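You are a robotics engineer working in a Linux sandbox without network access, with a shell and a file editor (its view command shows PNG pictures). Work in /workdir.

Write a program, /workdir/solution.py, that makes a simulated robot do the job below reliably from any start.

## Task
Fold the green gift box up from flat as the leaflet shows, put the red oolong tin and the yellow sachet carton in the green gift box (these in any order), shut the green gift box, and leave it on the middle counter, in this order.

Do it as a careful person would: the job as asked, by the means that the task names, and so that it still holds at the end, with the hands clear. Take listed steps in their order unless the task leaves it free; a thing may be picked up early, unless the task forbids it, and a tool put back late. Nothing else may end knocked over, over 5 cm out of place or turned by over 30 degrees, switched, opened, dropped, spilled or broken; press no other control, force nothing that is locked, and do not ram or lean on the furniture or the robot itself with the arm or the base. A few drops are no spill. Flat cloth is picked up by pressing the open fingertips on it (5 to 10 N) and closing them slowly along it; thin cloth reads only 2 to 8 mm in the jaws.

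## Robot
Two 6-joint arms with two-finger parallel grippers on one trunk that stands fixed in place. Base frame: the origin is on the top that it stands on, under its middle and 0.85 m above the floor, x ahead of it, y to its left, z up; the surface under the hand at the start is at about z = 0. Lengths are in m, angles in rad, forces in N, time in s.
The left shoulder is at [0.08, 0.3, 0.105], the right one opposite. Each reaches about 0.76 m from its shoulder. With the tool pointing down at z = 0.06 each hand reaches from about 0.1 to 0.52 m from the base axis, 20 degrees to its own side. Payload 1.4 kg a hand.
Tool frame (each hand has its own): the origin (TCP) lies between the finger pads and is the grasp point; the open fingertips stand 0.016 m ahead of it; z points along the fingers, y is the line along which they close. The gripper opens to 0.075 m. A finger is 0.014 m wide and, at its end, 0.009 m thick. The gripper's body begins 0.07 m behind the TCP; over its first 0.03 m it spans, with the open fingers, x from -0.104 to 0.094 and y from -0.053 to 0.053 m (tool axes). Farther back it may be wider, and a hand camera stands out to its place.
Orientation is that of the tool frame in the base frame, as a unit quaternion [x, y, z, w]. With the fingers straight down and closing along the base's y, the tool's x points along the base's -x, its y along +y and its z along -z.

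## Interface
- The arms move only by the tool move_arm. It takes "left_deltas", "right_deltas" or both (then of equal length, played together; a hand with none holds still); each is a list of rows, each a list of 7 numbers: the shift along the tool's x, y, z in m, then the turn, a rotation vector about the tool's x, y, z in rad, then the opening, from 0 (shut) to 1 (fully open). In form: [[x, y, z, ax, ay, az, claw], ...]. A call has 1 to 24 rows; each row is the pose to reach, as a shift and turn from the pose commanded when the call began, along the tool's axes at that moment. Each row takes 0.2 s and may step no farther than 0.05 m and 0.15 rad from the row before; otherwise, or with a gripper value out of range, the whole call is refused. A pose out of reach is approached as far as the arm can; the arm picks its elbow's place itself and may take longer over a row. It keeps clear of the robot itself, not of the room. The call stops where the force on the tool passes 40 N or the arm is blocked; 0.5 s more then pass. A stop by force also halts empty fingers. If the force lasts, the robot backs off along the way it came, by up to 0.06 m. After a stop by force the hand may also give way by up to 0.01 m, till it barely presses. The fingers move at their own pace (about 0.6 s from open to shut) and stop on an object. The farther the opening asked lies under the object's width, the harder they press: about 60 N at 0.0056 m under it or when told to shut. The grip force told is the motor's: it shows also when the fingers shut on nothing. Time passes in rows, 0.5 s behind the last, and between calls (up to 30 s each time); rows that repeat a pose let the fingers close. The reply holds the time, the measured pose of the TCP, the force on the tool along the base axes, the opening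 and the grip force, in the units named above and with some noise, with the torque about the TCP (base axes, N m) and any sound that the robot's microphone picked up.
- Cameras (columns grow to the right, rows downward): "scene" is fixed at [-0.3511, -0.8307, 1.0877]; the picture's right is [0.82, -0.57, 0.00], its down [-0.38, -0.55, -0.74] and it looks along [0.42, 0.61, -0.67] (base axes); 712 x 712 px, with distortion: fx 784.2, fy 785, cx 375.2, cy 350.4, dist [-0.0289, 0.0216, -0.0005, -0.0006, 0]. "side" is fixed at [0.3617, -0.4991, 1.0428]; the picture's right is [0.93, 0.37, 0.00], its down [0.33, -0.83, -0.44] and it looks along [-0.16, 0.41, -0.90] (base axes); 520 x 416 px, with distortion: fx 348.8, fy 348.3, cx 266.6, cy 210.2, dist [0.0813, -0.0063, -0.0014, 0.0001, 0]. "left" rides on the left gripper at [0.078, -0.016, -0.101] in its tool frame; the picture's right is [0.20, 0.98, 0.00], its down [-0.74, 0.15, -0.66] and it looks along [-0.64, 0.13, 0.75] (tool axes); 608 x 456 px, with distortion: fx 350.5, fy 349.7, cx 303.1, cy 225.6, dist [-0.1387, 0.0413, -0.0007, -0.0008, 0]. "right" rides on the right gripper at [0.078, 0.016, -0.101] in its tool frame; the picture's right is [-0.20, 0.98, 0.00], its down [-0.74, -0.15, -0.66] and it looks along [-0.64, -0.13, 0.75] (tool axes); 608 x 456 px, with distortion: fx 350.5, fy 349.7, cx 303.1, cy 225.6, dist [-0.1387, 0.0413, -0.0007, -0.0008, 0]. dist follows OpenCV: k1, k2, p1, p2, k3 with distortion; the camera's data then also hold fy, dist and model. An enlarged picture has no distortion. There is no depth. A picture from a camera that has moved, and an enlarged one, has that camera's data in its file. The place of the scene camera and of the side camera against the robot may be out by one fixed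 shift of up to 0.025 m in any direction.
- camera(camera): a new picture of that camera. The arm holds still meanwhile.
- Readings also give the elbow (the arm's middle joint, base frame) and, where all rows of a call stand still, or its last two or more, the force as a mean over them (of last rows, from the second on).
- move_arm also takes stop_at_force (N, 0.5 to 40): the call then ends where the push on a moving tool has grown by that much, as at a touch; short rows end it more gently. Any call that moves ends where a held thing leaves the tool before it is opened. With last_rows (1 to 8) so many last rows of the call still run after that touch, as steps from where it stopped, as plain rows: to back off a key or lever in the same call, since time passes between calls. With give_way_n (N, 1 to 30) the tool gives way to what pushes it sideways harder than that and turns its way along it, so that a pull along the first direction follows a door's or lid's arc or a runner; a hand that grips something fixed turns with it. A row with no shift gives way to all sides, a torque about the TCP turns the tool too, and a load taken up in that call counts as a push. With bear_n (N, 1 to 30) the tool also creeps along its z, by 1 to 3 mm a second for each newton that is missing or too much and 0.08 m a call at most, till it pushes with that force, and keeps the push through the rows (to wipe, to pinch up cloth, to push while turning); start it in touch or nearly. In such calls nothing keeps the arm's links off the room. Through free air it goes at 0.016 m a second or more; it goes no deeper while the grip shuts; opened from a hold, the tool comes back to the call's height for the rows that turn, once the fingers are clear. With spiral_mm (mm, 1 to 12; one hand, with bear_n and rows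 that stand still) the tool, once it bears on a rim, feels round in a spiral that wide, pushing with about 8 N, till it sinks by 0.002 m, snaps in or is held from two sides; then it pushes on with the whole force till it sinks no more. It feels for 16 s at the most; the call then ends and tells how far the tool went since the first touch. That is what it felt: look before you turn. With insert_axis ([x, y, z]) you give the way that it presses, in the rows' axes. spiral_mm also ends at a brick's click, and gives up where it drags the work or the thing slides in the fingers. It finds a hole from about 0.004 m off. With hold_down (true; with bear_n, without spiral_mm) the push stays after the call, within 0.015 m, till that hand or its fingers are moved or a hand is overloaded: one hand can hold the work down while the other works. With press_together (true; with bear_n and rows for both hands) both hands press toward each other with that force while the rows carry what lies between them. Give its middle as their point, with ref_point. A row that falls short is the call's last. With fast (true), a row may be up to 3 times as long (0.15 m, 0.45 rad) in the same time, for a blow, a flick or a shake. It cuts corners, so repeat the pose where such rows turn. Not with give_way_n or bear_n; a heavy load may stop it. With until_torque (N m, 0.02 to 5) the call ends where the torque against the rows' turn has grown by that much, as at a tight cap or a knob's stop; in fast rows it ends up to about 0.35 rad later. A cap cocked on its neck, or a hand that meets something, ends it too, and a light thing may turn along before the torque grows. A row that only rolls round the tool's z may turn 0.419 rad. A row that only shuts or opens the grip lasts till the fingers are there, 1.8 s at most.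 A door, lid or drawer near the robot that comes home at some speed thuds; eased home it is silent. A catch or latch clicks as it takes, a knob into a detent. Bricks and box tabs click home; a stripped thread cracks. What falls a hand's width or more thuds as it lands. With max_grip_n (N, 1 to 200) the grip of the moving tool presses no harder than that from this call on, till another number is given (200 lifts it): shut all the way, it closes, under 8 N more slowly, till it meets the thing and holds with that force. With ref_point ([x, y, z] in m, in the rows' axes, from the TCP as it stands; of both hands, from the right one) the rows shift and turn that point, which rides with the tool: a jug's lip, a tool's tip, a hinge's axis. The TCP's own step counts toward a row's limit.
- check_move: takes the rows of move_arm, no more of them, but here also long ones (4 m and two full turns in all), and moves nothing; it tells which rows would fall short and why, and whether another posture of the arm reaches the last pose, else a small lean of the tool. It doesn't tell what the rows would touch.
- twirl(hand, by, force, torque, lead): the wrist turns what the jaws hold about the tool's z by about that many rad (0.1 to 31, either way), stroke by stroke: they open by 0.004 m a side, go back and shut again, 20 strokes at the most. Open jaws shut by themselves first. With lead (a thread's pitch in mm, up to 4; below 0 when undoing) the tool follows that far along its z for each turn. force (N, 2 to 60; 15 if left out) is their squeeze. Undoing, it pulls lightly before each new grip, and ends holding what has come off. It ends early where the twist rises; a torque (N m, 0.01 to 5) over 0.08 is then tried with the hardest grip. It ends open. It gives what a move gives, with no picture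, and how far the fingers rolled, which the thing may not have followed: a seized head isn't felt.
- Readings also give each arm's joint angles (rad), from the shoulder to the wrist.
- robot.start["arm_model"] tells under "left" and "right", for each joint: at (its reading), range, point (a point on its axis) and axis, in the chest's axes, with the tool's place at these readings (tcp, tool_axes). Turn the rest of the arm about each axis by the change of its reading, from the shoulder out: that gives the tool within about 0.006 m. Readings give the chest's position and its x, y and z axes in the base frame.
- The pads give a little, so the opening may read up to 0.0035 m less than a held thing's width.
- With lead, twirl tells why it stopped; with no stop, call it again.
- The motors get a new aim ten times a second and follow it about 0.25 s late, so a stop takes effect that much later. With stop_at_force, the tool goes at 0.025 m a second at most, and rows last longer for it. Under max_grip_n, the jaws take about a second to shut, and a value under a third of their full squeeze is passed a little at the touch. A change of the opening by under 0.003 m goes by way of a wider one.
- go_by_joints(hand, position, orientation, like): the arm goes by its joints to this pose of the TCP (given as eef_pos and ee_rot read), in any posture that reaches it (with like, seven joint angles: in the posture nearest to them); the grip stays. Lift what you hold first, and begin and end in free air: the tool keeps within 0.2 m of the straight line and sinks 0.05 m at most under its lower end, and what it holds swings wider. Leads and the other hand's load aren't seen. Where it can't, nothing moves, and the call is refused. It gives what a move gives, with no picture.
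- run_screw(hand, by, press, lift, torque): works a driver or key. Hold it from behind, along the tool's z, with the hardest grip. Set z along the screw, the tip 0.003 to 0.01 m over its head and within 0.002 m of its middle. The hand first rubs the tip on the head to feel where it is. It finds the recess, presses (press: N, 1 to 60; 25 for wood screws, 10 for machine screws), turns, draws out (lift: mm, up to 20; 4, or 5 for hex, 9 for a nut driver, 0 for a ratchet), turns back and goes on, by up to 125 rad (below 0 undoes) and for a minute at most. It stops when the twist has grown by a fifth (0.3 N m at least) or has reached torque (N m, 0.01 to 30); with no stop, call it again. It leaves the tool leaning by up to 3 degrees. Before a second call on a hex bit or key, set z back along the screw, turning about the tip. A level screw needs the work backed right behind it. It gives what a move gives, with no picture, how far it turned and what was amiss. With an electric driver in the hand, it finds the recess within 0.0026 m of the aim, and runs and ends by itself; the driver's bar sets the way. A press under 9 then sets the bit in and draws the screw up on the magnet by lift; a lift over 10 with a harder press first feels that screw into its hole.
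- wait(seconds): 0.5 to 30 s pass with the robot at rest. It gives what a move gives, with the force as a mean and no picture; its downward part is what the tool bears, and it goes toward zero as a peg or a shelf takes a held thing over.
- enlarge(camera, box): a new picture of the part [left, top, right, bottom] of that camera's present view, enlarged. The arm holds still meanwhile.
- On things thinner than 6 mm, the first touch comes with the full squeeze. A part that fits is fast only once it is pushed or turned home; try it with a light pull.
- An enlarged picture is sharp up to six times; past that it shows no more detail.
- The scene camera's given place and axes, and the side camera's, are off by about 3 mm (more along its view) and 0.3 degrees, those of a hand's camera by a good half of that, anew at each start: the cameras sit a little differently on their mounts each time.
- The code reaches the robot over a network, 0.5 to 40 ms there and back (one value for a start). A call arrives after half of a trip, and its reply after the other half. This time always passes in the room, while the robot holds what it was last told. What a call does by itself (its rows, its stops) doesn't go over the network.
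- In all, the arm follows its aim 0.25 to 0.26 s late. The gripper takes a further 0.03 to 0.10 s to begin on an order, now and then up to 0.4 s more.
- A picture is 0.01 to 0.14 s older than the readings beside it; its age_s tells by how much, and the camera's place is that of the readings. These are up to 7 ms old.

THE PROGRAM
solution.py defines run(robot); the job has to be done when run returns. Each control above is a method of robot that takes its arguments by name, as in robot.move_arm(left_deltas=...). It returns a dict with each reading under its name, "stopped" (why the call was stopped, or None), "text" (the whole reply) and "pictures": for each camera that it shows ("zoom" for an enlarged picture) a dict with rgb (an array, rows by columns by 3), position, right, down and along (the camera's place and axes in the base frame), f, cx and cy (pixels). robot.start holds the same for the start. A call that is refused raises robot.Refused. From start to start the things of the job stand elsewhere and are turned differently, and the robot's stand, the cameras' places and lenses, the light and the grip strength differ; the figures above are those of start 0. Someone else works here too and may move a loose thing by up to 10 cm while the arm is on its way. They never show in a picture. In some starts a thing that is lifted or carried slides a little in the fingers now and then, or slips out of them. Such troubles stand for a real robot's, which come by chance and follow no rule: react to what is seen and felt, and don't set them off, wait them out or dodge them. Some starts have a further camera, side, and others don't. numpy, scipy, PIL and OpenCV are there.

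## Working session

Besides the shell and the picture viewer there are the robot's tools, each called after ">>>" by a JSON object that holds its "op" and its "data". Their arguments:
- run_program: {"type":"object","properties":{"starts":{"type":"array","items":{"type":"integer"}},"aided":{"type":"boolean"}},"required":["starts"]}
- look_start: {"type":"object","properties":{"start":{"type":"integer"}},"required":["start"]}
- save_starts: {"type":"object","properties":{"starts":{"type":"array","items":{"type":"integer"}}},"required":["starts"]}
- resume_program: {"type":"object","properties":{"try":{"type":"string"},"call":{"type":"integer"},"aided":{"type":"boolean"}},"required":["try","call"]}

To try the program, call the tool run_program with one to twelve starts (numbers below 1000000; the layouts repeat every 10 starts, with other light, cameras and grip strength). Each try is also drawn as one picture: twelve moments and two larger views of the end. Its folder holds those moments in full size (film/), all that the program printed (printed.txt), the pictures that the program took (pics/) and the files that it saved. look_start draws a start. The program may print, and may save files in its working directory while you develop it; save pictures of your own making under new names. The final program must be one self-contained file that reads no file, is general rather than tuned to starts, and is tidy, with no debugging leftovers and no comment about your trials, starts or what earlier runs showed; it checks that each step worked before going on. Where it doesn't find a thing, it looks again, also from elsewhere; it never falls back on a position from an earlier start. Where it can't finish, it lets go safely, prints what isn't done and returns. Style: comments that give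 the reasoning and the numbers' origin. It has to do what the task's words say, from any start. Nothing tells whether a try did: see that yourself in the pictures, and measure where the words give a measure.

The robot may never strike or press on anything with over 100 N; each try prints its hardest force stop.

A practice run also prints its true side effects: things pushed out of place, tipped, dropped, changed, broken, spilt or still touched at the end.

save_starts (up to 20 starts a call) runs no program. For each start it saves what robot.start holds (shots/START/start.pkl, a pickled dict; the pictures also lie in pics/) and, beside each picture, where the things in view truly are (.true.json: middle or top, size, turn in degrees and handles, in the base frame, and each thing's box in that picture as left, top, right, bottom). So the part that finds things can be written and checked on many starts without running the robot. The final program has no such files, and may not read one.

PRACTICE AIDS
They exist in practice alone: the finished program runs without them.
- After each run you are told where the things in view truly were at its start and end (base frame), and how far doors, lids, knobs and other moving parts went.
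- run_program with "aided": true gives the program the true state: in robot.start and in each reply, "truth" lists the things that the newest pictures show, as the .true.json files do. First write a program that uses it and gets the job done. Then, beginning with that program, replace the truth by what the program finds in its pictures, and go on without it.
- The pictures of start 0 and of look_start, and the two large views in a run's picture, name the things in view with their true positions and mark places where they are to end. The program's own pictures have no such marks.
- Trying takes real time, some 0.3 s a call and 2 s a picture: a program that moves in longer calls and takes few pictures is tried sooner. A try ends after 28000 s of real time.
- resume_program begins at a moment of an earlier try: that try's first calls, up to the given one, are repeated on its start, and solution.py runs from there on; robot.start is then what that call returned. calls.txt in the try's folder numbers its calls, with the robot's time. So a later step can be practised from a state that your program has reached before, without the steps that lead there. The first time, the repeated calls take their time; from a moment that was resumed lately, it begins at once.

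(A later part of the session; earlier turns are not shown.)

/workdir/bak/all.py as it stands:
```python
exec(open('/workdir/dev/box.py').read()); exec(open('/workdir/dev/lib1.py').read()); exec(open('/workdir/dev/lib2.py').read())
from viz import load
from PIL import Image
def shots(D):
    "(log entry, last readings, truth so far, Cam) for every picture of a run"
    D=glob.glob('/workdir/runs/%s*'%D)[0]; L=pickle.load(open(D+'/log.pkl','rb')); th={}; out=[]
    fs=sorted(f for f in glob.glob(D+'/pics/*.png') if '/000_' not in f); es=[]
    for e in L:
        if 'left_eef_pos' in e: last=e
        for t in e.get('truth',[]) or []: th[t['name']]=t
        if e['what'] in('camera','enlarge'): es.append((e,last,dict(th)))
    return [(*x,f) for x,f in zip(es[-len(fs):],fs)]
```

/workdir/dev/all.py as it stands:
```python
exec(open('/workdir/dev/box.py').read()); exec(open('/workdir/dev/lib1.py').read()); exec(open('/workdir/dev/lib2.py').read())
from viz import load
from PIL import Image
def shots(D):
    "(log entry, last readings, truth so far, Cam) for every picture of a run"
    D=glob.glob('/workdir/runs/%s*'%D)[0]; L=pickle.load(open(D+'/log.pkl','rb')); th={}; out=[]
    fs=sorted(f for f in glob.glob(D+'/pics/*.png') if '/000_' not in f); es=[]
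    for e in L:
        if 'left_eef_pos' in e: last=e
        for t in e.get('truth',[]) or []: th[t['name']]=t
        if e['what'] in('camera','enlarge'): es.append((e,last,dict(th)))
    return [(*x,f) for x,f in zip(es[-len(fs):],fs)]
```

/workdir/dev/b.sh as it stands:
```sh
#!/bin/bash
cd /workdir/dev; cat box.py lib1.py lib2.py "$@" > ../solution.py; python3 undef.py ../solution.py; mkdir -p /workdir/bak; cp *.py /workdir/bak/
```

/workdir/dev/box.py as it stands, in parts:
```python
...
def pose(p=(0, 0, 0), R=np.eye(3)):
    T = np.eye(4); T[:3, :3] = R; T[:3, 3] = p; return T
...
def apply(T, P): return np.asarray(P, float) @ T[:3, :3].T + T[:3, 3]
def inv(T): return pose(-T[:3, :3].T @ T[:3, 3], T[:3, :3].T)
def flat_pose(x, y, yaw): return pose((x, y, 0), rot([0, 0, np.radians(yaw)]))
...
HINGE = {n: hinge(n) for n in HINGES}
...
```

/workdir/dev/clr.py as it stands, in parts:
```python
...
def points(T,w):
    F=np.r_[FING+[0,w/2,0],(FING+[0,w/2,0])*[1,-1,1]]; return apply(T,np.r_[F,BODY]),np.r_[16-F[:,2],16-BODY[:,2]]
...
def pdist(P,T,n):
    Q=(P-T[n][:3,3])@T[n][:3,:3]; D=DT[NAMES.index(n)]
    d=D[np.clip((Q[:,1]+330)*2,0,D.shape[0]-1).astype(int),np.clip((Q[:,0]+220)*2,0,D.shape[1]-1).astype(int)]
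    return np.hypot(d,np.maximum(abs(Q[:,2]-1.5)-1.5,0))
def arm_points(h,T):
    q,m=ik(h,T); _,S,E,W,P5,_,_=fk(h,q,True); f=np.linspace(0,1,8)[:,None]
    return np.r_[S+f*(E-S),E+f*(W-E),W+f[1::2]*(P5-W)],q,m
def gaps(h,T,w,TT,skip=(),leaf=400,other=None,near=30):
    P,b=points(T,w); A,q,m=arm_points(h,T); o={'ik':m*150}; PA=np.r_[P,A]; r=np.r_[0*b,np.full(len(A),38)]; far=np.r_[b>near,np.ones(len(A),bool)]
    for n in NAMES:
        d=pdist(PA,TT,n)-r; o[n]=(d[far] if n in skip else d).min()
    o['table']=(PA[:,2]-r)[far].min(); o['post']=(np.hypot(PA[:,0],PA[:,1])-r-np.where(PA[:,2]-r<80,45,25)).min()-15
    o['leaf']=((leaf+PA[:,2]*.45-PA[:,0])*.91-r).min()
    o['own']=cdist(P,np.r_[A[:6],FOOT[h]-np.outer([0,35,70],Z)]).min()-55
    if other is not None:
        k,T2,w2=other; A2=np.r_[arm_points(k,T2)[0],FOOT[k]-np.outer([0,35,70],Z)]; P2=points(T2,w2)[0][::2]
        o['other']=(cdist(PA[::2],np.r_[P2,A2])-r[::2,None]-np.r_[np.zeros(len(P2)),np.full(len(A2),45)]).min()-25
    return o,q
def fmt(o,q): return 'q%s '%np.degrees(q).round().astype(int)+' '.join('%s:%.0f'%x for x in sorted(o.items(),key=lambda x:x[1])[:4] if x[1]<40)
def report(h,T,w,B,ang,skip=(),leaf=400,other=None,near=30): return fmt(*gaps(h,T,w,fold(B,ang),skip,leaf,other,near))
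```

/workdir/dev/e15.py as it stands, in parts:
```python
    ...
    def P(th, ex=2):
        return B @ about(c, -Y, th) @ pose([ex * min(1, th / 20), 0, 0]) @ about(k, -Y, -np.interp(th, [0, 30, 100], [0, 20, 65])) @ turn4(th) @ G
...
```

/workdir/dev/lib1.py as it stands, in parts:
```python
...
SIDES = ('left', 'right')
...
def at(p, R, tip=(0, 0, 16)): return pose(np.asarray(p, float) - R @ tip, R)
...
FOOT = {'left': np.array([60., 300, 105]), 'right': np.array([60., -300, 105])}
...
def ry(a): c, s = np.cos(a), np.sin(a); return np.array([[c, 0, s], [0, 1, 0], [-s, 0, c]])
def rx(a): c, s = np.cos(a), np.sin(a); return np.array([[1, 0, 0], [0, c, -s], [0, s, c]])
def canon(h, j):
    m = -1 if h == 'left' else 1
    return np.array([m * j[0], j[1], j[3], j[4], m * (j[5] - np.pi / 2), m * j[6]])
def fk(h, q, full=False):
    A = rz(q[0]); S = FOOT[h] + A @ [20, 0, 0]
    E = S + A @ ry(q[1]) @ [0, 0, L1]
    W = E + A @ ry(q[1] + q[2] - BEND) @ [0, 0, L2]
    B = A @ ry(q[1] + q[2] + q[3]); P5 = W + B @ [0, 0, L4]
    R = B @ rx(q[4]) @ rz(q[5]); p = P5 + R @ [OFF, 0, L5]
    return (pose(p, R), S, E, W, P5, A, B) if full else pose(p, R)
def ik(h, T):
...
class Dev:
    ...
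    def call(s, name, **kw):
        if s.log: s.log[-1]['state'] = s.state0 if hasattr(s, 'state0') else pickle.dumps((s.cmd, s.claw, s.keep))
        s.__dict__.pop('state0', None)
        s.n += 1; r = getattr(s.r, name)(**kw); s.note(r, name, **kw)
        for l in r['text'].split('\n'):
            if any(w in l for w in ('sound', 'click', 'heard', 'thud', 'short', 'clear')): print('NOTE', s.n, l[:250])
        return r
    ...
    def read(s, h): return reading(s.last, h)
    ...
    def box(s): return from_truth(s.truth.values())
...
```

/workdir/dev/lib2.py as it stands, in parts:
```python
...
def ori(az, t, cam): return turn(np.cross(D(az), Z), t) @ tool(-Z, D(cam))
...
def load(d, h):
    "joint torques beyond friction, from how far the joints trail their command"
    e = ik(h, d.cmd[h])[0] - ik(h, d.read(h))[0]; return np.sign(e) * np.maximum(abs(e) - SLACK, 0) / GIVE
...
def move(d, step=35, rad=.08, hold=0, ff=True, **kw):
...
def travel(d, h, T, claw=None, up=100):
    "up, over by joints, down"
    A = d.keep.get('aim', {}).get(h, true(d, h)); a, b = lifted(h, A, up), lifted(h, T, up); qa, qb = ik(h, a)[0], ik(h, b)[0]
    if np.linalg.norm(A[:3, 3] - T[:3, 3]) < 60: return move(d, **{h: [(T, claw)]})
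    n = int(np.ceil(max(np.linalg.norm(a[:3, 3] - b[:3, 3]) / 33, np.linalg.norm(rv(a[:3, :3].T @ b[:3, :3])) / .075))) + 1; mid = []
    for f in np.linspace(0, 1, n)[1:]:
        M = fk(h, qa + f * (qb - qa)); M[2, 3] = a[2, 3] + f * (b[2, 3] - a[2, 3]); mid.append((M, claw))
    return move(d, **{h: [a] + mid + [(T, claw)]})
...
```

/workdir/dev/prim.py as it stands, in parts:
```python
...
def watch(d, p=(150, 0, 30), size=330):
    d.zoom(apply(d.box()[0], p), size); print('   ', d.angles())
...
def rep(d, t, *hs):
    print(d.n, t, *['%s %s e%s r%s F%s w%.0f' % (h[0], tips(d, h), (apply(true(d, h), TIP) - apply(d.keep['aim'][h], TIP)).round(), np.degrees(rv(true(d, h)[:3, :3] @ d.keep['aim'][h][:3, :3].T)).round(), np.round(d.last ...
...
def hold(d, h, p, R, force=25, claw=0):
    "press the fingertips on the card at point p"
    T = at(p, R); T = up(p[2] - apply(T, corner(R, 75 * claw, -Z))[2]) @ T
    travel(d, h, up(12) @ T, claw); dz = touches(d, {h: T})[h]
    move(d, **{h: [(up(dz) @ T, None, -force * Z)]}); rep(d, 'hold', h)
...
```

```bash
cd /workdir/dev; cat > t.py <<'E'
from clr import *
for f in sorted(glob.glob('/workdir/runs/035*/log.pkl')):
    for e in pickle.load(open(f,'rb')):
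        if 'other arm' in e['text'] or e['n'] in (57,):
            print(f[14:24],e['n'])
            for h in SIDES:
                q=canon(h,e[h+'_joint angles']); T,S,E,W,P5,A,B=fk(h,q,True); print('  ',h,np.degrees(q).round(),'tcp',T[:3,3].round(),'P5',P5.round(),'W',W.round(),'E',E.round(),'cam',apply(T,[78,0,-101]).round(),'bl',apply(T,[-100,0,-80]).round())
E
python3 t.py; cat old/self1.py | head -30; ls -la old; cat old/e9.py | head -40
```

```text
035_start9 57
from clr import *
import re
from scipy.spatial.distance import cdist
data=pickle.load(open('self2.pkl','rb')); arm=[];post=[];free=[];rowl=[]
for A,c,S,T,t in data:
    m=re.search(r'\(row (\d+): the arm would meet (.*?); short by ([\d.]+) m and 0.0 ',t)
    if m and int(m[1])>1:
        L=np.linalg.norm(T[:3,3]-S[:3,3]); Tb=mix(S,T,(int(m[1])-1)/23-float(m[3])*1e3/L)
        if 'other' in m[2] and A is not None: arm.append((A,c,Tb)); rowl.append(t[28:t.find('(')])
        elif 'body' in m[2]: post.append(Tb)
    elif 'short' not in t: free.append((A,c,T))
print(len(arm),len(post),len(free))
if __name__=='__main__':
  o=[]
  for A,c,T in arm:
    Pa,_=points(A,75*c); Pb,_=points(T,75); D=cdist(Pa,Pb); i,j=np.unravel_index(D.argmin(),D.shape); o.append((D.min(),c,*apply(inv(A),Pa[i]),*apply(inv(T),Pb[j])))
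  o=np.array(o); print(np.percentile(o[:,0],[0,10,25,50,75,90,100]),[np.median(o[o[:,1]==c,0]) for c in (0,1)])
  k=np.argsort(o[:,0])
  for i in list(k[:40:8])+list(k[-20::3]): print(o[i].round(),rowl[i])
total 444
drwxr-xr-x 2 agent agent   4096 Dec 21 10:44 .
drwxr-xr-x 3 agent agent   4096 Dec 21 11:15 ..
-rw-r--r-- 1 agent agent   2075 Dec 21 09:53 cal2.py
-rw-r--r-- 1 agent agent    935 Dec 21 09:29 cal3.py
-rw-r--r-- 1 agent agent   1133 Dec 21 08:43 e1.py
-rw-r--r-- 1 agent agent    882 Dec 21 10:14 e10.py
-rw-r--r-- 1 agent agent    439 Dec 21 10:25 e11.py
-rw-r--r-- 1 agent agent   1103 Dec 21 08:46 e2.py
-rw-r--r-- 1 agent agent   1207 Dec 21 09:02 e3.py
-rw-r--r-- 1 agent agent   1703 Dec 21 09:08 e4.py
-rw-r--r-- 1 agent agent   1345 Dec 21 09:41 e5.py
-rw-r--r-- 1 agent agent    993 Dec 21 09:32 e6.py
-rw-r--r-- 1 agent agent    789 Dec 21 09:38 e7.py
-rw-r--r-- 1 agent agent   1120 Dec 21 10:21 e8.py
-rw-r--r-- 1 agent agent   2421 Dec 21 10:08 e9.py
-rw-r--r-- 1 agent agent   1274 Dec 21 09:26 lag.py
-rw-r--r-- 1 agent agent 175074 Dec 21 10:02 self.pkl
-rw-r--r-- 1 agent agent   1023 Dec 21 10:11 self1.py
-rw-r--r-- 1 agent agent 196042 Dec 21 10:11 self2.pkl
-rw-r--r-- 1 agent agent   1456 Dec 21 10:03 self2.py
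-rw-r--r-- 1 agent agent   1040 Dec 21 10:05 self3.py
-rw-r--r-- 1 agent agent   1626 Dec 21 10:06 self4.py
def run(robot):
    d = begin(robot); rng = np.random.default_rng(d.keep['start']); data = []
    def rnd(h, c, r, lo):
        while 1:
            a, b = rng.uniform(0, 6.28, 2); R = tool(lean([np.cos(a), np.sin(a), 0], rng.uniform(0, 60)), np.array([np.cos(b), np.sin(b), 0]))
            T = at(c + rng.uniform(-1, 1, 3) * r, R)
            if ik(h, T)[1] > .15 and apply(T, [[95, 0, -100], [-100, 40, -70], [-100, -40, -70], [-44, 0, -220]])[:, 2].min() > lo: return T
    try:
        for k in range(8):
            while 1:
                A = rnd('right', np.array([250, -40, 80]), [30, 20, 30], 50)
                P = apply(A, [[95, 0, -100], [-100, 40, -70], [-100, -40, -70], [-44, 0, -220]])
                if (P[:, 0] - .4 * P[:, 2]).max() < 350 and P[:, 1].max() < 110: break
            travel(d, 'right', A, claw=float(k % 2), up=130); A = d.read('right'); C = d.cmd['left']
            for i in range(35):
                while 1:
                    T = rnd('left', A[:3, 3] + [0, 10, 0], [90, 30, 50], 0); S = pose([0, 276, 0]) @ T
                    if min(ik('left', mix(S, T, f))[1] for f in np.linspace(0, 1, 8)) > .05 and min(ik('left', mix(C, S, f))[1] for f in np.linspace(.1, 1, 8)) > .02: break
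                rows = [[*map(float, (inv(C) @ U)[:3, 3] / 1e3), *map(float, rv((inv(C) @ U)[:3, :3])), 1.] for U in [mix(S, T, f) for f in np.linspace(0, 1, 24)]]
                try: t = robot.check_move(left_deltas=rows)['text']
                except robot.Refused as e: t = 'REF ' + str(e)
                data.append((A, k % 2, S, T, t))
                if k == 0 and i < 3: print(t[:400])
        # against the post
        home(d, 'right')
        for i in range(80):
            while 1:
                T = rnd('left', np.array([20, 40, 60]), [40, 40, 50], 0); S = pose([200, 130, 0]) @ T
                if min(ik('left', mix(S, T, f))[1] for f in np.linspace(0, 1, 8)) > .05 and min(ik('left', mix(C, S, f))[1] for f in np.linspace(.1, 1, 8)) > .02: break
            rows = [[*map(float, (inv(C) @ U)[:3, 3] / 1e3), *map(float, rv((inv(C) @ U)[:3, :3])), 1.] for U in [mix(S, T, f) for f in np.linspace(0, 1, 24)]]
            try: t = robot.check_move(left_deltas=rows)['text']
            except robot.Refused as e: t = 'REF ' + str(e)
            data.append((None, 0, S, T, t))
            if i < 2: print(t[:400])
    finally:
        pickle.dump(data, open('self.pkl', 'wb'))Traceback (most recent call last):
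  File "/workdir/dev/t.py", line 7, in <module>
    q=canon(h,e[h+'_joint angles']); T,S,E,W,P5,A,B=fk(h,q,True); print('  ',h,np.degrees(q).round(),'tcp',T[:3,3].round(),'P5',P5.round(),'W',W.round(),'E',E.round(),'cam',apply(T,[78,0,-101]).round(),'bl',apply(T,[-100,0,-80]).round())
              ~^^^^^^^^^^^^^^^^^^^
KeyError: 'left_joint angles'
```

```bash
cd /workdir/dev; sed -i 's/(57,)/(55,)/;s/if .other arm. in e\[.text.\] or e\[.n.\] in (55,)/if e["what"]=="move_arm" and e["n"] in (56,62)/' t.py; python3 t.py; cat > t2.py <<'E'
import pickle,re,collections
data=pickle.load(open('old/self2.pkl','rb'))
print(len(data)); 
for x in data[:6]: print(x[4][:420]); print()
E
python3 t2.py; python3 -c "
import pickle;s=pickle.load(open('/workdir/shots/9/start.pkl','rb'));print(s['arm_model']['left']); print([k for k in s])" | cut -c1-1500
```

```text
035_start9 56
   left [-91. -21. 110.  72. -34.   6.] tcp [154. 104. 203.] P5 [ 57. 108. 345.] W [ 57. 132. 415.] E [ 61. 376. 351.] cam [106. 207. 262.] bl [ 98.  30. 292.]
   right [ 63.  -4. 134.  39.  -6.  27.] tcp [134. -75.  17.] P5 [171. -86. 185.] W [164. -98. 258.] E [  60. -300.  368.] cam [  72. -142.  106.] bl [215. -34. 108.]
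035_start9 62
   left [-57.  -5. 104.  62. -11.  35.] tcp [266.  88. 156.] P5 [209.  70. 318.] W [196.  90. 388.] E [ 59. 301. 368.] cam [234. 180. 238.] bl [236.   1. 246.]
   right [ 61. -10. 131.  48.  -7.  26.] tcp [132. -85.  51.] P5 [172. -98. 218.] W [ 165. -110.  291.] E [  49. -321.  365.] cam [  72. -153.  140.] bl [215. -46. 140.]
360
left hand would fall short: row 15, 16, 17, 18, 19, 20, 21, 22, 23, 24 (row 15: the arm would meet the other arm; short by 0.007 m and 0.0 rad; no clear posture reaches the last pose from here)

left hand would fall short: row 1, 2, 3, 4, 5 (row 1: the arm would meet the robot's body; short by 0.031 m and 0.244 rad; another posture of the arm reaches the last pose)

left hand would fall short: row 22, 23, 24 (row 22: the arm would meet the other arm; short by 0.007 m and 0.0 rad; no clear posture reaches the last pose from here; it does with the tool turned by [-0.262, -0.052, 0.0] rad about the base axes)

left hand would fall short: row 12, 13, 14, 15, 16, 17, 18, 19, 20, 21, 22, 23, 24 (row 12: the arm would meet the other arm; short by 0.004 m and 0.0 rad; no clear posture reaches the last pose from here)

left hand would fall short: row 5, 6, 7, 8, 9, 10, 11, 12, 13, 14, 15, 16, 17, 18, 19, 20, 21, 22, 23, 24 (row 5: the arm would meet the other arm; short by 0.014 m and 0.0 rad; no clear posture reaches the last pose from here)

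every row is in reach

{'at': [0.00471, 0.43005, 0.0, 1.31406, 1.38963, 1.56382, 0.00506], 'range': [[-2.58309, 3.01942], [-1.53589, 2.05949], [0.0, 0.0], [0.03491, 3.05433], [-1.53589, 1.53589], [0.03491, 3.10669], [-2.05949, 2.05949]], 'point': [[0.06, 0.3, -0.0409], [0.08, 0.2999, 0.0], [0.08, 0.2999, 0.0], [0.1901, 0.2994, 0.24], [0.4418, 0.2982, 0.2568], [0.4818, 0.298, 0.1831], [0.4426, 0.2979, 0.1475]], 'axis': [[0.0, 0.0, -1.0], [0.0048, 1.0, 0.0], [0.0, 0.0, 0.0], [0.0048, 1.0, 0.0], [0.0048, 1.0, 0.0], [1.0, -0.0048, 0.0079], [-0.0078, 0.007, 0.9999]], 'slides': [False, False, False, False, False, False, False], 'tcp': [0.3996, 0.297, 0.0162], 'tool_axes': [[-1.0, -0.0003, -0.0078], [-0.0003, 1.0, -0.007], [0.0078, -0.007, -0.9999]]}
['stopped', 'text', 'time_s', 'left_eef_pos', 'left_ee_rot', 'left_wrist_force', 'left_wrist_torque', 'left_gripper_width', 'left_finger_force', 'left_joint angles', 'left_elbow', 'right_eef_pos', 'right_ee_rot', 'right_wrist_force', 'right_wrist_torque', 'right_gripper_width', 'right_finger_force', 'right_joint angles', 'right_elbow', 'chest position', 'chest axes', 'pictures', 'arm_model']
```

```bash
cd /workdir/dev; cp old/self2.pkl .; cat > t.py <<'E'
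exec(open('old/self1.py').read().split("if __name__")[0])
from scipy.optimize import least_squares
def chain(h,T):
    _,S,E,W,P5,A,B=fk(h,ik(h,T)[0],True); return dict(S=S,E=E,W=W,P5=P5,T=T,B=B)
o=[]
for A,c,T in arm:
    a,b=chain('right',A),chain('left',T)
    Pa,_=points(A,75*c); Pb,_=points(T,75); Aa=arm_points('right',A)[0]; Ab=arm_points('left',T)[0]
    o.append((cdist(Pa,Pb).min(),cdist(Pa,Ab).min(),cdist(Aa,Pb).min(),cdist(Aa,Ab).min(),np.linalg.norm(a['P5']-b['P5']),np.linalg.norm(a['W']-b['W']),np.linalg.norm(A[:3,3]-T[:3,3]),np.linalg.norm(apply(A,[-44,0,-100])-apply(T,[-44,0,-100])),np.linalg.norm(apply(A,[0,0,-100])-apply(T,[0,0,-100]))))
o=np.array(o); print('hh hA Ah AA P5 W tcp body axis'); print(np.percentile(o,[0,5,25,50,75,95],axis=0).round())
k=np.argsort(-o[:,0])[:22]; print(o[k].round())
f=[]
for A,c,T in free:
    if A is None: continue
    a,b=chain('right',A),chain('left',T)
    Pa,_=points(A,75*c); Pb,_=points(T,75); Aa=arm_points('right',A)[0]; Ab=arm_points('left',T)[0]
    f.append((cdist(Pa,Pb).min(),cdist(Pa,Ab).min(),cdist(Aa,Pb).min(),cdist(Aa,Ab).min()))
print(len(f),np.percentile(f,[0,5,25,50],axis=0).round())
E
python3 t.py
```

```text
200 75 37
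hh hA Ah AA P5 W tcp body axis
[[  1.  44.  33. 106. 111. 116.  13.  63.  89.]
 [  1.  67.  57. 147. 147. 154.  56. 102. 111.]
 [  3.  92.  81. 159. 162. 173. 102. 134. 144.]
 [  9. 112. 100. 168. 171. 187. 146. 152. 172.]
 [ 31. 134. 118. 179. 180. 210. 180. 167. 205.]
 [ 62. 161. 150. 209. 216. 238. 226. 195. 237.]]
[[ 93. 124. 146. 174. 174. 182. 256. 195. 233.]
 [ 75. 106. 202. 224. 233. 235. 225. 219. 212.]
 [ 73. 105. 140. 172. 172. 202. 182. 166. 191.]
 [ 71. 124. 149. 179. 179. 211. 188. 174. 202.]
 [ 70. 147. 132. 178. 179. 183. 256. 185. 247.]
 [ 69. 100. 149. 171. 175. 181. 244. 183. 237.]
 [ 67. 140. 140. 168. 172. 168. 251. 187. 230.]
 [ 66.  96. 187. 209. 216. 238. 259. 195. 258.]
 [ 64. 109. 197. 234. 235. 263. 189. 200. 240.]
 [ 63. 139. 109. 161. 169. 166. 214. 169. 215.]
 [ 62. 167. 107. 182. 196. 193. 169. 197. 178.]
 [ 61. 223. 113. 265. 265. 270. 173. 241. 211.]
 [ 61. 222.  92. 243. 254. 246. 145. 224. 190.]
 [ 59. 130. 113. 160. 162. 175. 183. 166. 164.]
 [ 58. 132. 122. 163. 163. 197. 203. 170. 179.]
 [ 58.  88. 163. 191. 192. 208. 186. 181. 196.]
 [ 58. 109. 187. 236. 236. 253. 194. 211. 204.]
 [ 57. 132. 112. 160. 161. 164. 220. 172. 205.]
 [ 57. 148. 109. 177. 179. 201. 165. 169. 169.]
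 [ 56. 141. 137. 169. 171. 169. 206. 180. 191.]
 [ 54. 113. 143. 173. 173. 182. 237. 173. 237.]
 [ 53. 143.  88. 159. 169. 177. 181. 172. 175.]]
31 [[  1.  48.  47.  97.]
 [  1.  55.  52. 120.]
 [  2.  71.  75. 164.]
 [  3. 106.  96. 180.]]
```

```bash
cd /workdir/dev; cat > t.py <<'E'
exec(open('old/self1.py').read().split("if __name__")[0])
from scipy.optimize import least_squares
def frames(h,T):
    q=ik(h,T)[0]; _,S,E,W,P5,A,B=fk(h,q,True); return np.array([pose(W,A@ry(q[1]+q[2])),pose(P5,B),pose(P5,B@rx(q[4])),T])
FA=np.array([frames('right',a[0]) for a in arm]); FB=np.array([frames('left',a[2]) for a in arm]); N=len(arm)
rng=np.random.default_rng(0)
def gap(x,own,k,sel):
    c=x.reshape(-1,4); P=[np.einsum('nkij,kj->nki',F[sel][:,own,:3,:3],c[:,:3])+F[sel][:,own,:3,3] for F in (FA,FB)]
    D=(np.linalg.norm(P[0][:,:,None]-P[1][:,None],axis=-1)-c[:,3][:,None]-c[:,3]).reshape(len(P[0]),-1); m=D.min(1)
    return m-k*np.log(np.exp(-(D-m[:,None])/k).sum(1))
out=[]; al=np.arange(N); t0=time.time()
while time.time()-t0<200:
    own=np.array([[3,3,3,2],[3,3,3,1],[3,3,3,3],[3,3,3,2,1,0],[3,3,3,3,3]][len(out)%5])
    x=x0=np.array([np.r_[rng.normal([-20,0,-100] if o==3 else [0,0,0],[60,40,70] if o==3 else [30,30,30]),35] for o in own]).ravel()
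    for k in (8,3,.5): x=least_squares(lambda x:np.r_[gap(x,own,k,al),(x-x0)/100],x,loss='soft_l1',f_scale=3,max_nfev=20).x
    g=gap(x,own,.1,al); out.append((np.mean(abs(g)),x,g,own))
print(len(out))
for m,x,g,own in sorted(out,key=lambda o:o[0])[:7]: print(round(m,1),np.percentile(g,[2,10,50,90,98]),own,x.reshape(-1,4).round().astype(int).tolist())
E
python3 t.py
```

```text
200 75 37Traceback (most recent call last):
  File "/workdir/dev/t.py", line 15, in <module>
    for k in (8,3,.5): x=least_squares(lambda x:np.r_[gap(x,own,k,al),(x-x0)/100],x,loss='soft_l1',f_scale=3,max_nfev=20).x
                         ~~~~~~~~~~~~~^^^^^^^^^^^^^^^^^^^^^^^^^^^^^^^^^^^^^^^^^^^^^^^^^^^^^^^^^^^^^^^^^^^^^^^^^^^^^^^^^^^
    return func(*args, **kwargs)
    vector_fun = VectorFunction(
        fun_wrapped,
    ...<6 lines>...
        workers=workers
    )
    self._update_fun()
    ~~~~~~~~~~~~~~~~^^
    self.f = self.fun_wrapped(xp_copy(self.x))
             ~~~~~~~~~~~~~~~~^^^^^^^^^^^^^^^^^
    return np.atleast_1d(self.fun(x))
                         ~~~~~~~~^^^
    return self.f(x, *self.args, **self.kwargs)
           ~~~~~~^^^^^^^^^^^^^^^^^^^^^^^^^^^^^^
  File "/workdir/dev/t.py", line 15, in <lambda>
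    for k in (8,3,.5): x=least_squares(lambda x:np.r_[gap(x,own,k,al),(x-x0)/100],x,loss='soft_l1',f_scale=3,max_nfev=20).x
                                                      ~~~^^^^^^^^^^^^
  File "/workdir/dev/t.py", line 8, in gap
    c=x.reshape(-1,4); P=[np.einsum('nkij,kj->nki',F[sel][:,own,:3,:3],c[:,:3])+F[sel][:,own,:3,3] for F in (FA,FB)]
                          ~~~~~~~~~~~~~~~~~~~~~~~~~~~~~~~~~~~~~~~~~~~~~~~~~~~~~^~~~~~~~~~~~~~~~~~~
ValueError: operands could not be broadcast together with shapes (200,4,3) (4,200,3) 
```

```bash
cd /workdir/dev; sed -i 's/F\[sel\]\[:,own,:3,:3\]/F[sel][:,own][...,:3,:3]/;s/F\[sel\]\[:,own,:3,3\]/F[sel][:,own][...,:3,3]/;s/<200/<100/' t.py; python3 t.py 2>&1 | tail -9
```

```text
200 75 37
141
3.7 [-9.8 -5.1 -0.   5.9 14.6] [3 3 3 2 1 0] [[-83, -5, -151, 19], [80, 2, -114, 29], [-114, -63, -65, 1], [-11, -68, 80, 11], [-61, 0, -1, 44], [10, -2, 2, 62]]
3.9 [-15.4  -4.5  -0.1   6.9  12.6] [3 3 3 2 1 0] [[78, 0, -113, 29], [-120, -33, -83, 7], [-23, -85, -71, 14], [-70, 41, 78, 10], [-62, 0, -2, 43], [14, -2, 5, 61]]
4.0 [-10.5  -5.1  -0.1   6.7  16.3] [3 3 3 2 1 0] [[-167, 135, -176, -35], [-118, -65, -69, -1], [79, 2, -116, 29], [-5, -61, 87, 20], [-63, 0, -2, 43], [14, -2, 2, 62]]
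4.0 [-9.6 -5.1 -0.1  6.9 20.8] [3 3 3 2 1 0] [[60, -24, -243, -19], [-113, -63, -65, 1], [80, 2, -114, 30], [-11, -68, 79, 10], [-61, 0, -1, 45], [13, -2, 6, 62]]
4.2 [-10.9  -4.7  -0.2   7.   16.6] [3 3 3 2 1 0] [[-117, -69, -76, -5], [-107, 42, -97, 9], [80, 1, -114, 29], [-65, 1, -2, 42], [-9, -36, 21, 26], [12, -1, 3, 61]]
4.4 [-12.   -5.5  -0.1   9.1  18.3] [3 3 3 2 1 0] [[-81, -73, -34, 14], [-98, -29, -86, 17], [89, -100, -82, 16], [34, 121, 63, 10], [-60, -1, 0, 45], [16, -2, 3, 63]]
4.4 [-18.6  -4.8  -0.1   7.3  18. ] [3 3 3 2 1 0] [[-89, -60, -83, 9], [-169, 46, 30, 31], [85, -25, -95, 21], [-60, -2, -1, 45], [-16, 135, 40, 5], [15, -2, 3, 63]]
```

```bash
cd /workdir/dev; python3 - <<'E'
s=open('t.py').read().split('out=[]')[0]
s+='''
al=np.arange(N)
own=np.array([0,0,1,1,3,3,3,3,3,3,3,3,3,3,3])
x0=np.array([[13,0,3,62],[0,0,-80,35],[-61,0,0,44],[0,0,0,35],[80,0,-114,29],[-44,0,-120,35],[-85,30,-80,20],[-85,-30,-80,20],[-10,30,-80,20],[-10,-30,-80,20],[-44,35,-80,20],[-44,-35,-80,20],[0,0,0,10],[-15,0,-35,20],[-55,0,-50,15]],float).ravel()
x=x0
for k in (4,2,.5): x=least_squares(lambda x:np.r_[gap(x,own,k,al),(x-x0)/8],x,loss='soft_l1',f_scale=2,max_nfev=40).x
g=gap(x,own,.1,al); print(np.mean(abs(g)),np.percentile(g,[0,2,10,50,90,98,100])); print(np.c_[own,x.reshape(-1,4)].round().astype(int).tolist())
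'''
open('t.py','w').write(s)
E
python3 t.py
```

```text
200 75 37
2.603565924506356 [-24.6 -11.2  -3.2  -0.1   4.4  10.4  16.2]
[[0, 16, -2, 8, 60], [0, 0, 0, -80, 35], [1, -63, 0, 2, 43], [1, 12, 42, 17, 12], [3, 91, 13, -105, 24], [3, -41, -12, -124, 19], [3, -100, 21, -93, 10], [3, -97, -54, -75, 8], [3, 11, 68, -87, 3], [3, 19, -57, -58, 12], [3, -42, 36, -83, 8], [3, -25, -66, -87, 10], [3, 1, 4, -4, 4], [3, -25, -10, -28, 8], [3, -68, 1, -25, 13]]
```

```bash
cd /workdir/dev
python3 - <<'E'
s=open('clr.py').read()
a=s.index('def arm_points'); b=s.index('def fmt(')
s=s[:a]+'''def arm_points(h,T):
    q,m=ik(h,T); _,S,E,W,P5,A,B=fk(h,q,True); f=np.linspace(0,1,8)[:,None]
    return np.r_[S+f*(E-S),E+f*(W-E),[W+A@ry(q[1]+q[2])@[14,0,4],P5+B@[-62,0,0],P5,apply(T,[80,0,-114])]],q,m
AR=np.r_[np.full(16,38.),62,44,35,29]
def gaps(h,T,w,TT,skip=(),leaf=400,other=None,near=30):
    P,b=points(T,w); A,q,m=arm_points(h,T); o={'ik':m*150}; PA=np.r_[P,A]; r=np.r_[0*b,AR]; far=np.r_[b>near,np.ones(len(A),bool)]
    for n in NAMES:
        d=pdist(PA,TT,n)-r; o[n]=(d[far] if n in skip else d).min()
    o['table']=(PA[:,2]-r)[far].min(); o['post']=(np.hypot(PA[:,0],PA[:,1])-r-np.where(PA[:,2]-r<80,45,25)).min()-15
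    o['leaf']=((leaf+PA[:,2]*.45-PA[:,0])*.91-r).min()
    o['own']=cdist(P,np.r_[A[:6],FOOT[h]-np.outer([0,35,70],Z)]).min()-55
    if other is not None:
        k,T2,w2=other; A2=np.r_[arm_points(k,T2)[0],FOOT[k]-np.outer([0,35,70],Z)]; P2=points(T2,w2)[0][::2]
        o['other']=(cdist(np.r_[P[::2],A],np.r_[P2,A2])-np.r_[0*b[::2],AR][:,None]-np.r_[np.zeros(len(P2)),AR,45,45,45]).min()-8
    return o,q
'''+s[b:]
open('clr.py','w').write(s)
s=open('prim.py').read()
s=s.replace('def run(robot):','''def arc(B, n, along, R, radius, drop, th):
    "shut jaws touching panel n (parent flat) from outside at fold angle th"
    c, ax, out = HINGE[n]; t = np.radians(th); e = out * np.cos(t) + Z * np.sin(t); p = c + ax * along + 1.5 * (out * np.sin(t) - Z * np.cos(t))
    p = p + (e * radius - Z * drop if th < 90 else e * (radius - drop))
    return B @ at(p, R, [0, -8 * np.sign(R[:, 1] @ out), 16])
def push(d, h, n, along, R, radius, drop, to, rest, F=1.5):
    B, a = d.box(); t0 = a[n]; c, ax, out = HINGE[n]; O = B[:3, :3] @ out
    def P(th): return arc(B, n, along, R, radius, drop, th)
    def f(th): return F * (-O * np.sin(np.radians(th)) + Z * np.cos(np.radians(th)))
    travel(d, h, pose(O * 14 + Z * (drop + 15)) @ P(t0), 0, up=P(t0)[2, 3] + drop + 15); move(d, step=8, **{h: [pose(O * 14) @ P(t0), P(t0)]})
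    for th in to:
        move(d, step=10, **{h: [(P(t), None, f(t)) for t in np.linspace(t0, th, 6)[1:]]}); watch(d, (0, 0, 70), 400); rep(d, th, h); t0 = th
    d.call('wait', seconds=6)
    move(d, step=10, **{h: [(P(t), None, NIL) for t in np.linspace(t0, rest - 4, 8)[1:]] + [pose(O * 10) @ P(rest - 4), pose(O * 10 + Z * (drop + 15)) @ P(rest - 4)]}); watch(d, (0, 0, 70), 400)
def run(robot):''')
open('prim.py','w').write(s)
E
cat > e16.py <<'E'
FROM = ('035_start9', 61)
def job(d):
    h = 'left'; B = d.box()[0]
    move(d, right=[pose([20, -120, 30]) @ d.keep['aim']['right']])
    A = d.keep['aim'][h]; to = flat_pose(232, 35, 0)
    move(d, step=12, left=[to @ inv(B) @ A]); watch(d, (100, 0, 80), 420); rep(d, 'drag', h)
    A = d.keep['aim'][h]; move(d, left=[(A, .4), (A, .4), A @ pose([0, 0, -45])]); watch(d, (100, 0, 80), 420)
    B = d.box()[0]
    hold(d, 'right', apply(B, [10, -190, 3]), B[:3, :3] @ ori(90, 25, 200), force=15)
E
./b.sh prim.py e16.py; cat > t.py <<'E'
from clr import *
exec(open('prim.py').read())
B=flat_pose(232,35,0); H=B@at([10,-190,3],ori(90,25,200))
for th in (45,70,90,120,152):
    ang=dict(back=th,tuck=45); T=arc(B,'back',-20,ori(270,15,90),161,20,th)
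    print(th,report('left',T,0,B,ang,('lid','tuck'),other=('right',H,0)),'|',report('right',H,0,B,ang,('innerR',)))
E
python3 t.py
```

```text
built
45 q[-35  32  66  73  12  54] tuck:0 lid:7 leaf:24 ik:38 | q[ 20  -3 136  39 -23   2] innerR:24 table:27 topR:31 own:34
70 q[-40  21  74  76  11  49] tuck:2 lid:8 ik:32 | q[ 20  -3 136  39 -23   2] innerR:24 table:27 topR:31 wingR:34
90 q[-46  11  84  74  10  43] tuck:5 lid:9 ik:36 | q[ 20  -3 136  39 -23   2] innerR:24 table:27 topR:31 own:34
120 q[-56   0 100  67   8  33] tuck:14 lid:14 | q[ 20  -3 136  39 -23   2] innerR:24 table:27 topR:31 own:34
152 q[-66  -5 118  53   6  23] lid:24 tuck:26 | q[ 20  -3 136  39 -23   2] innerR:24 table:27 topR:31 own:34
```

```bash
cd /workdir; ls dev; ls runs | tail -5
```

```text
all.py
b.sh
box.py
cal.pkl
cal.py
cal2.py
cal3.py
cal4.py
cal5.py
caldata.pkl
clr.py
dry.py
e12.py
e13.py
e14.py
e15.py
e16.py
fit0.py
kin.py
last.sh
lib0.py
lib1.py
lib2.py
mont.py
old
prim.py
self2.pkl
t.py
t2.py
undef.py
viz.py
031_start9
032_start9
033_start9
034_start9
035_start9
```

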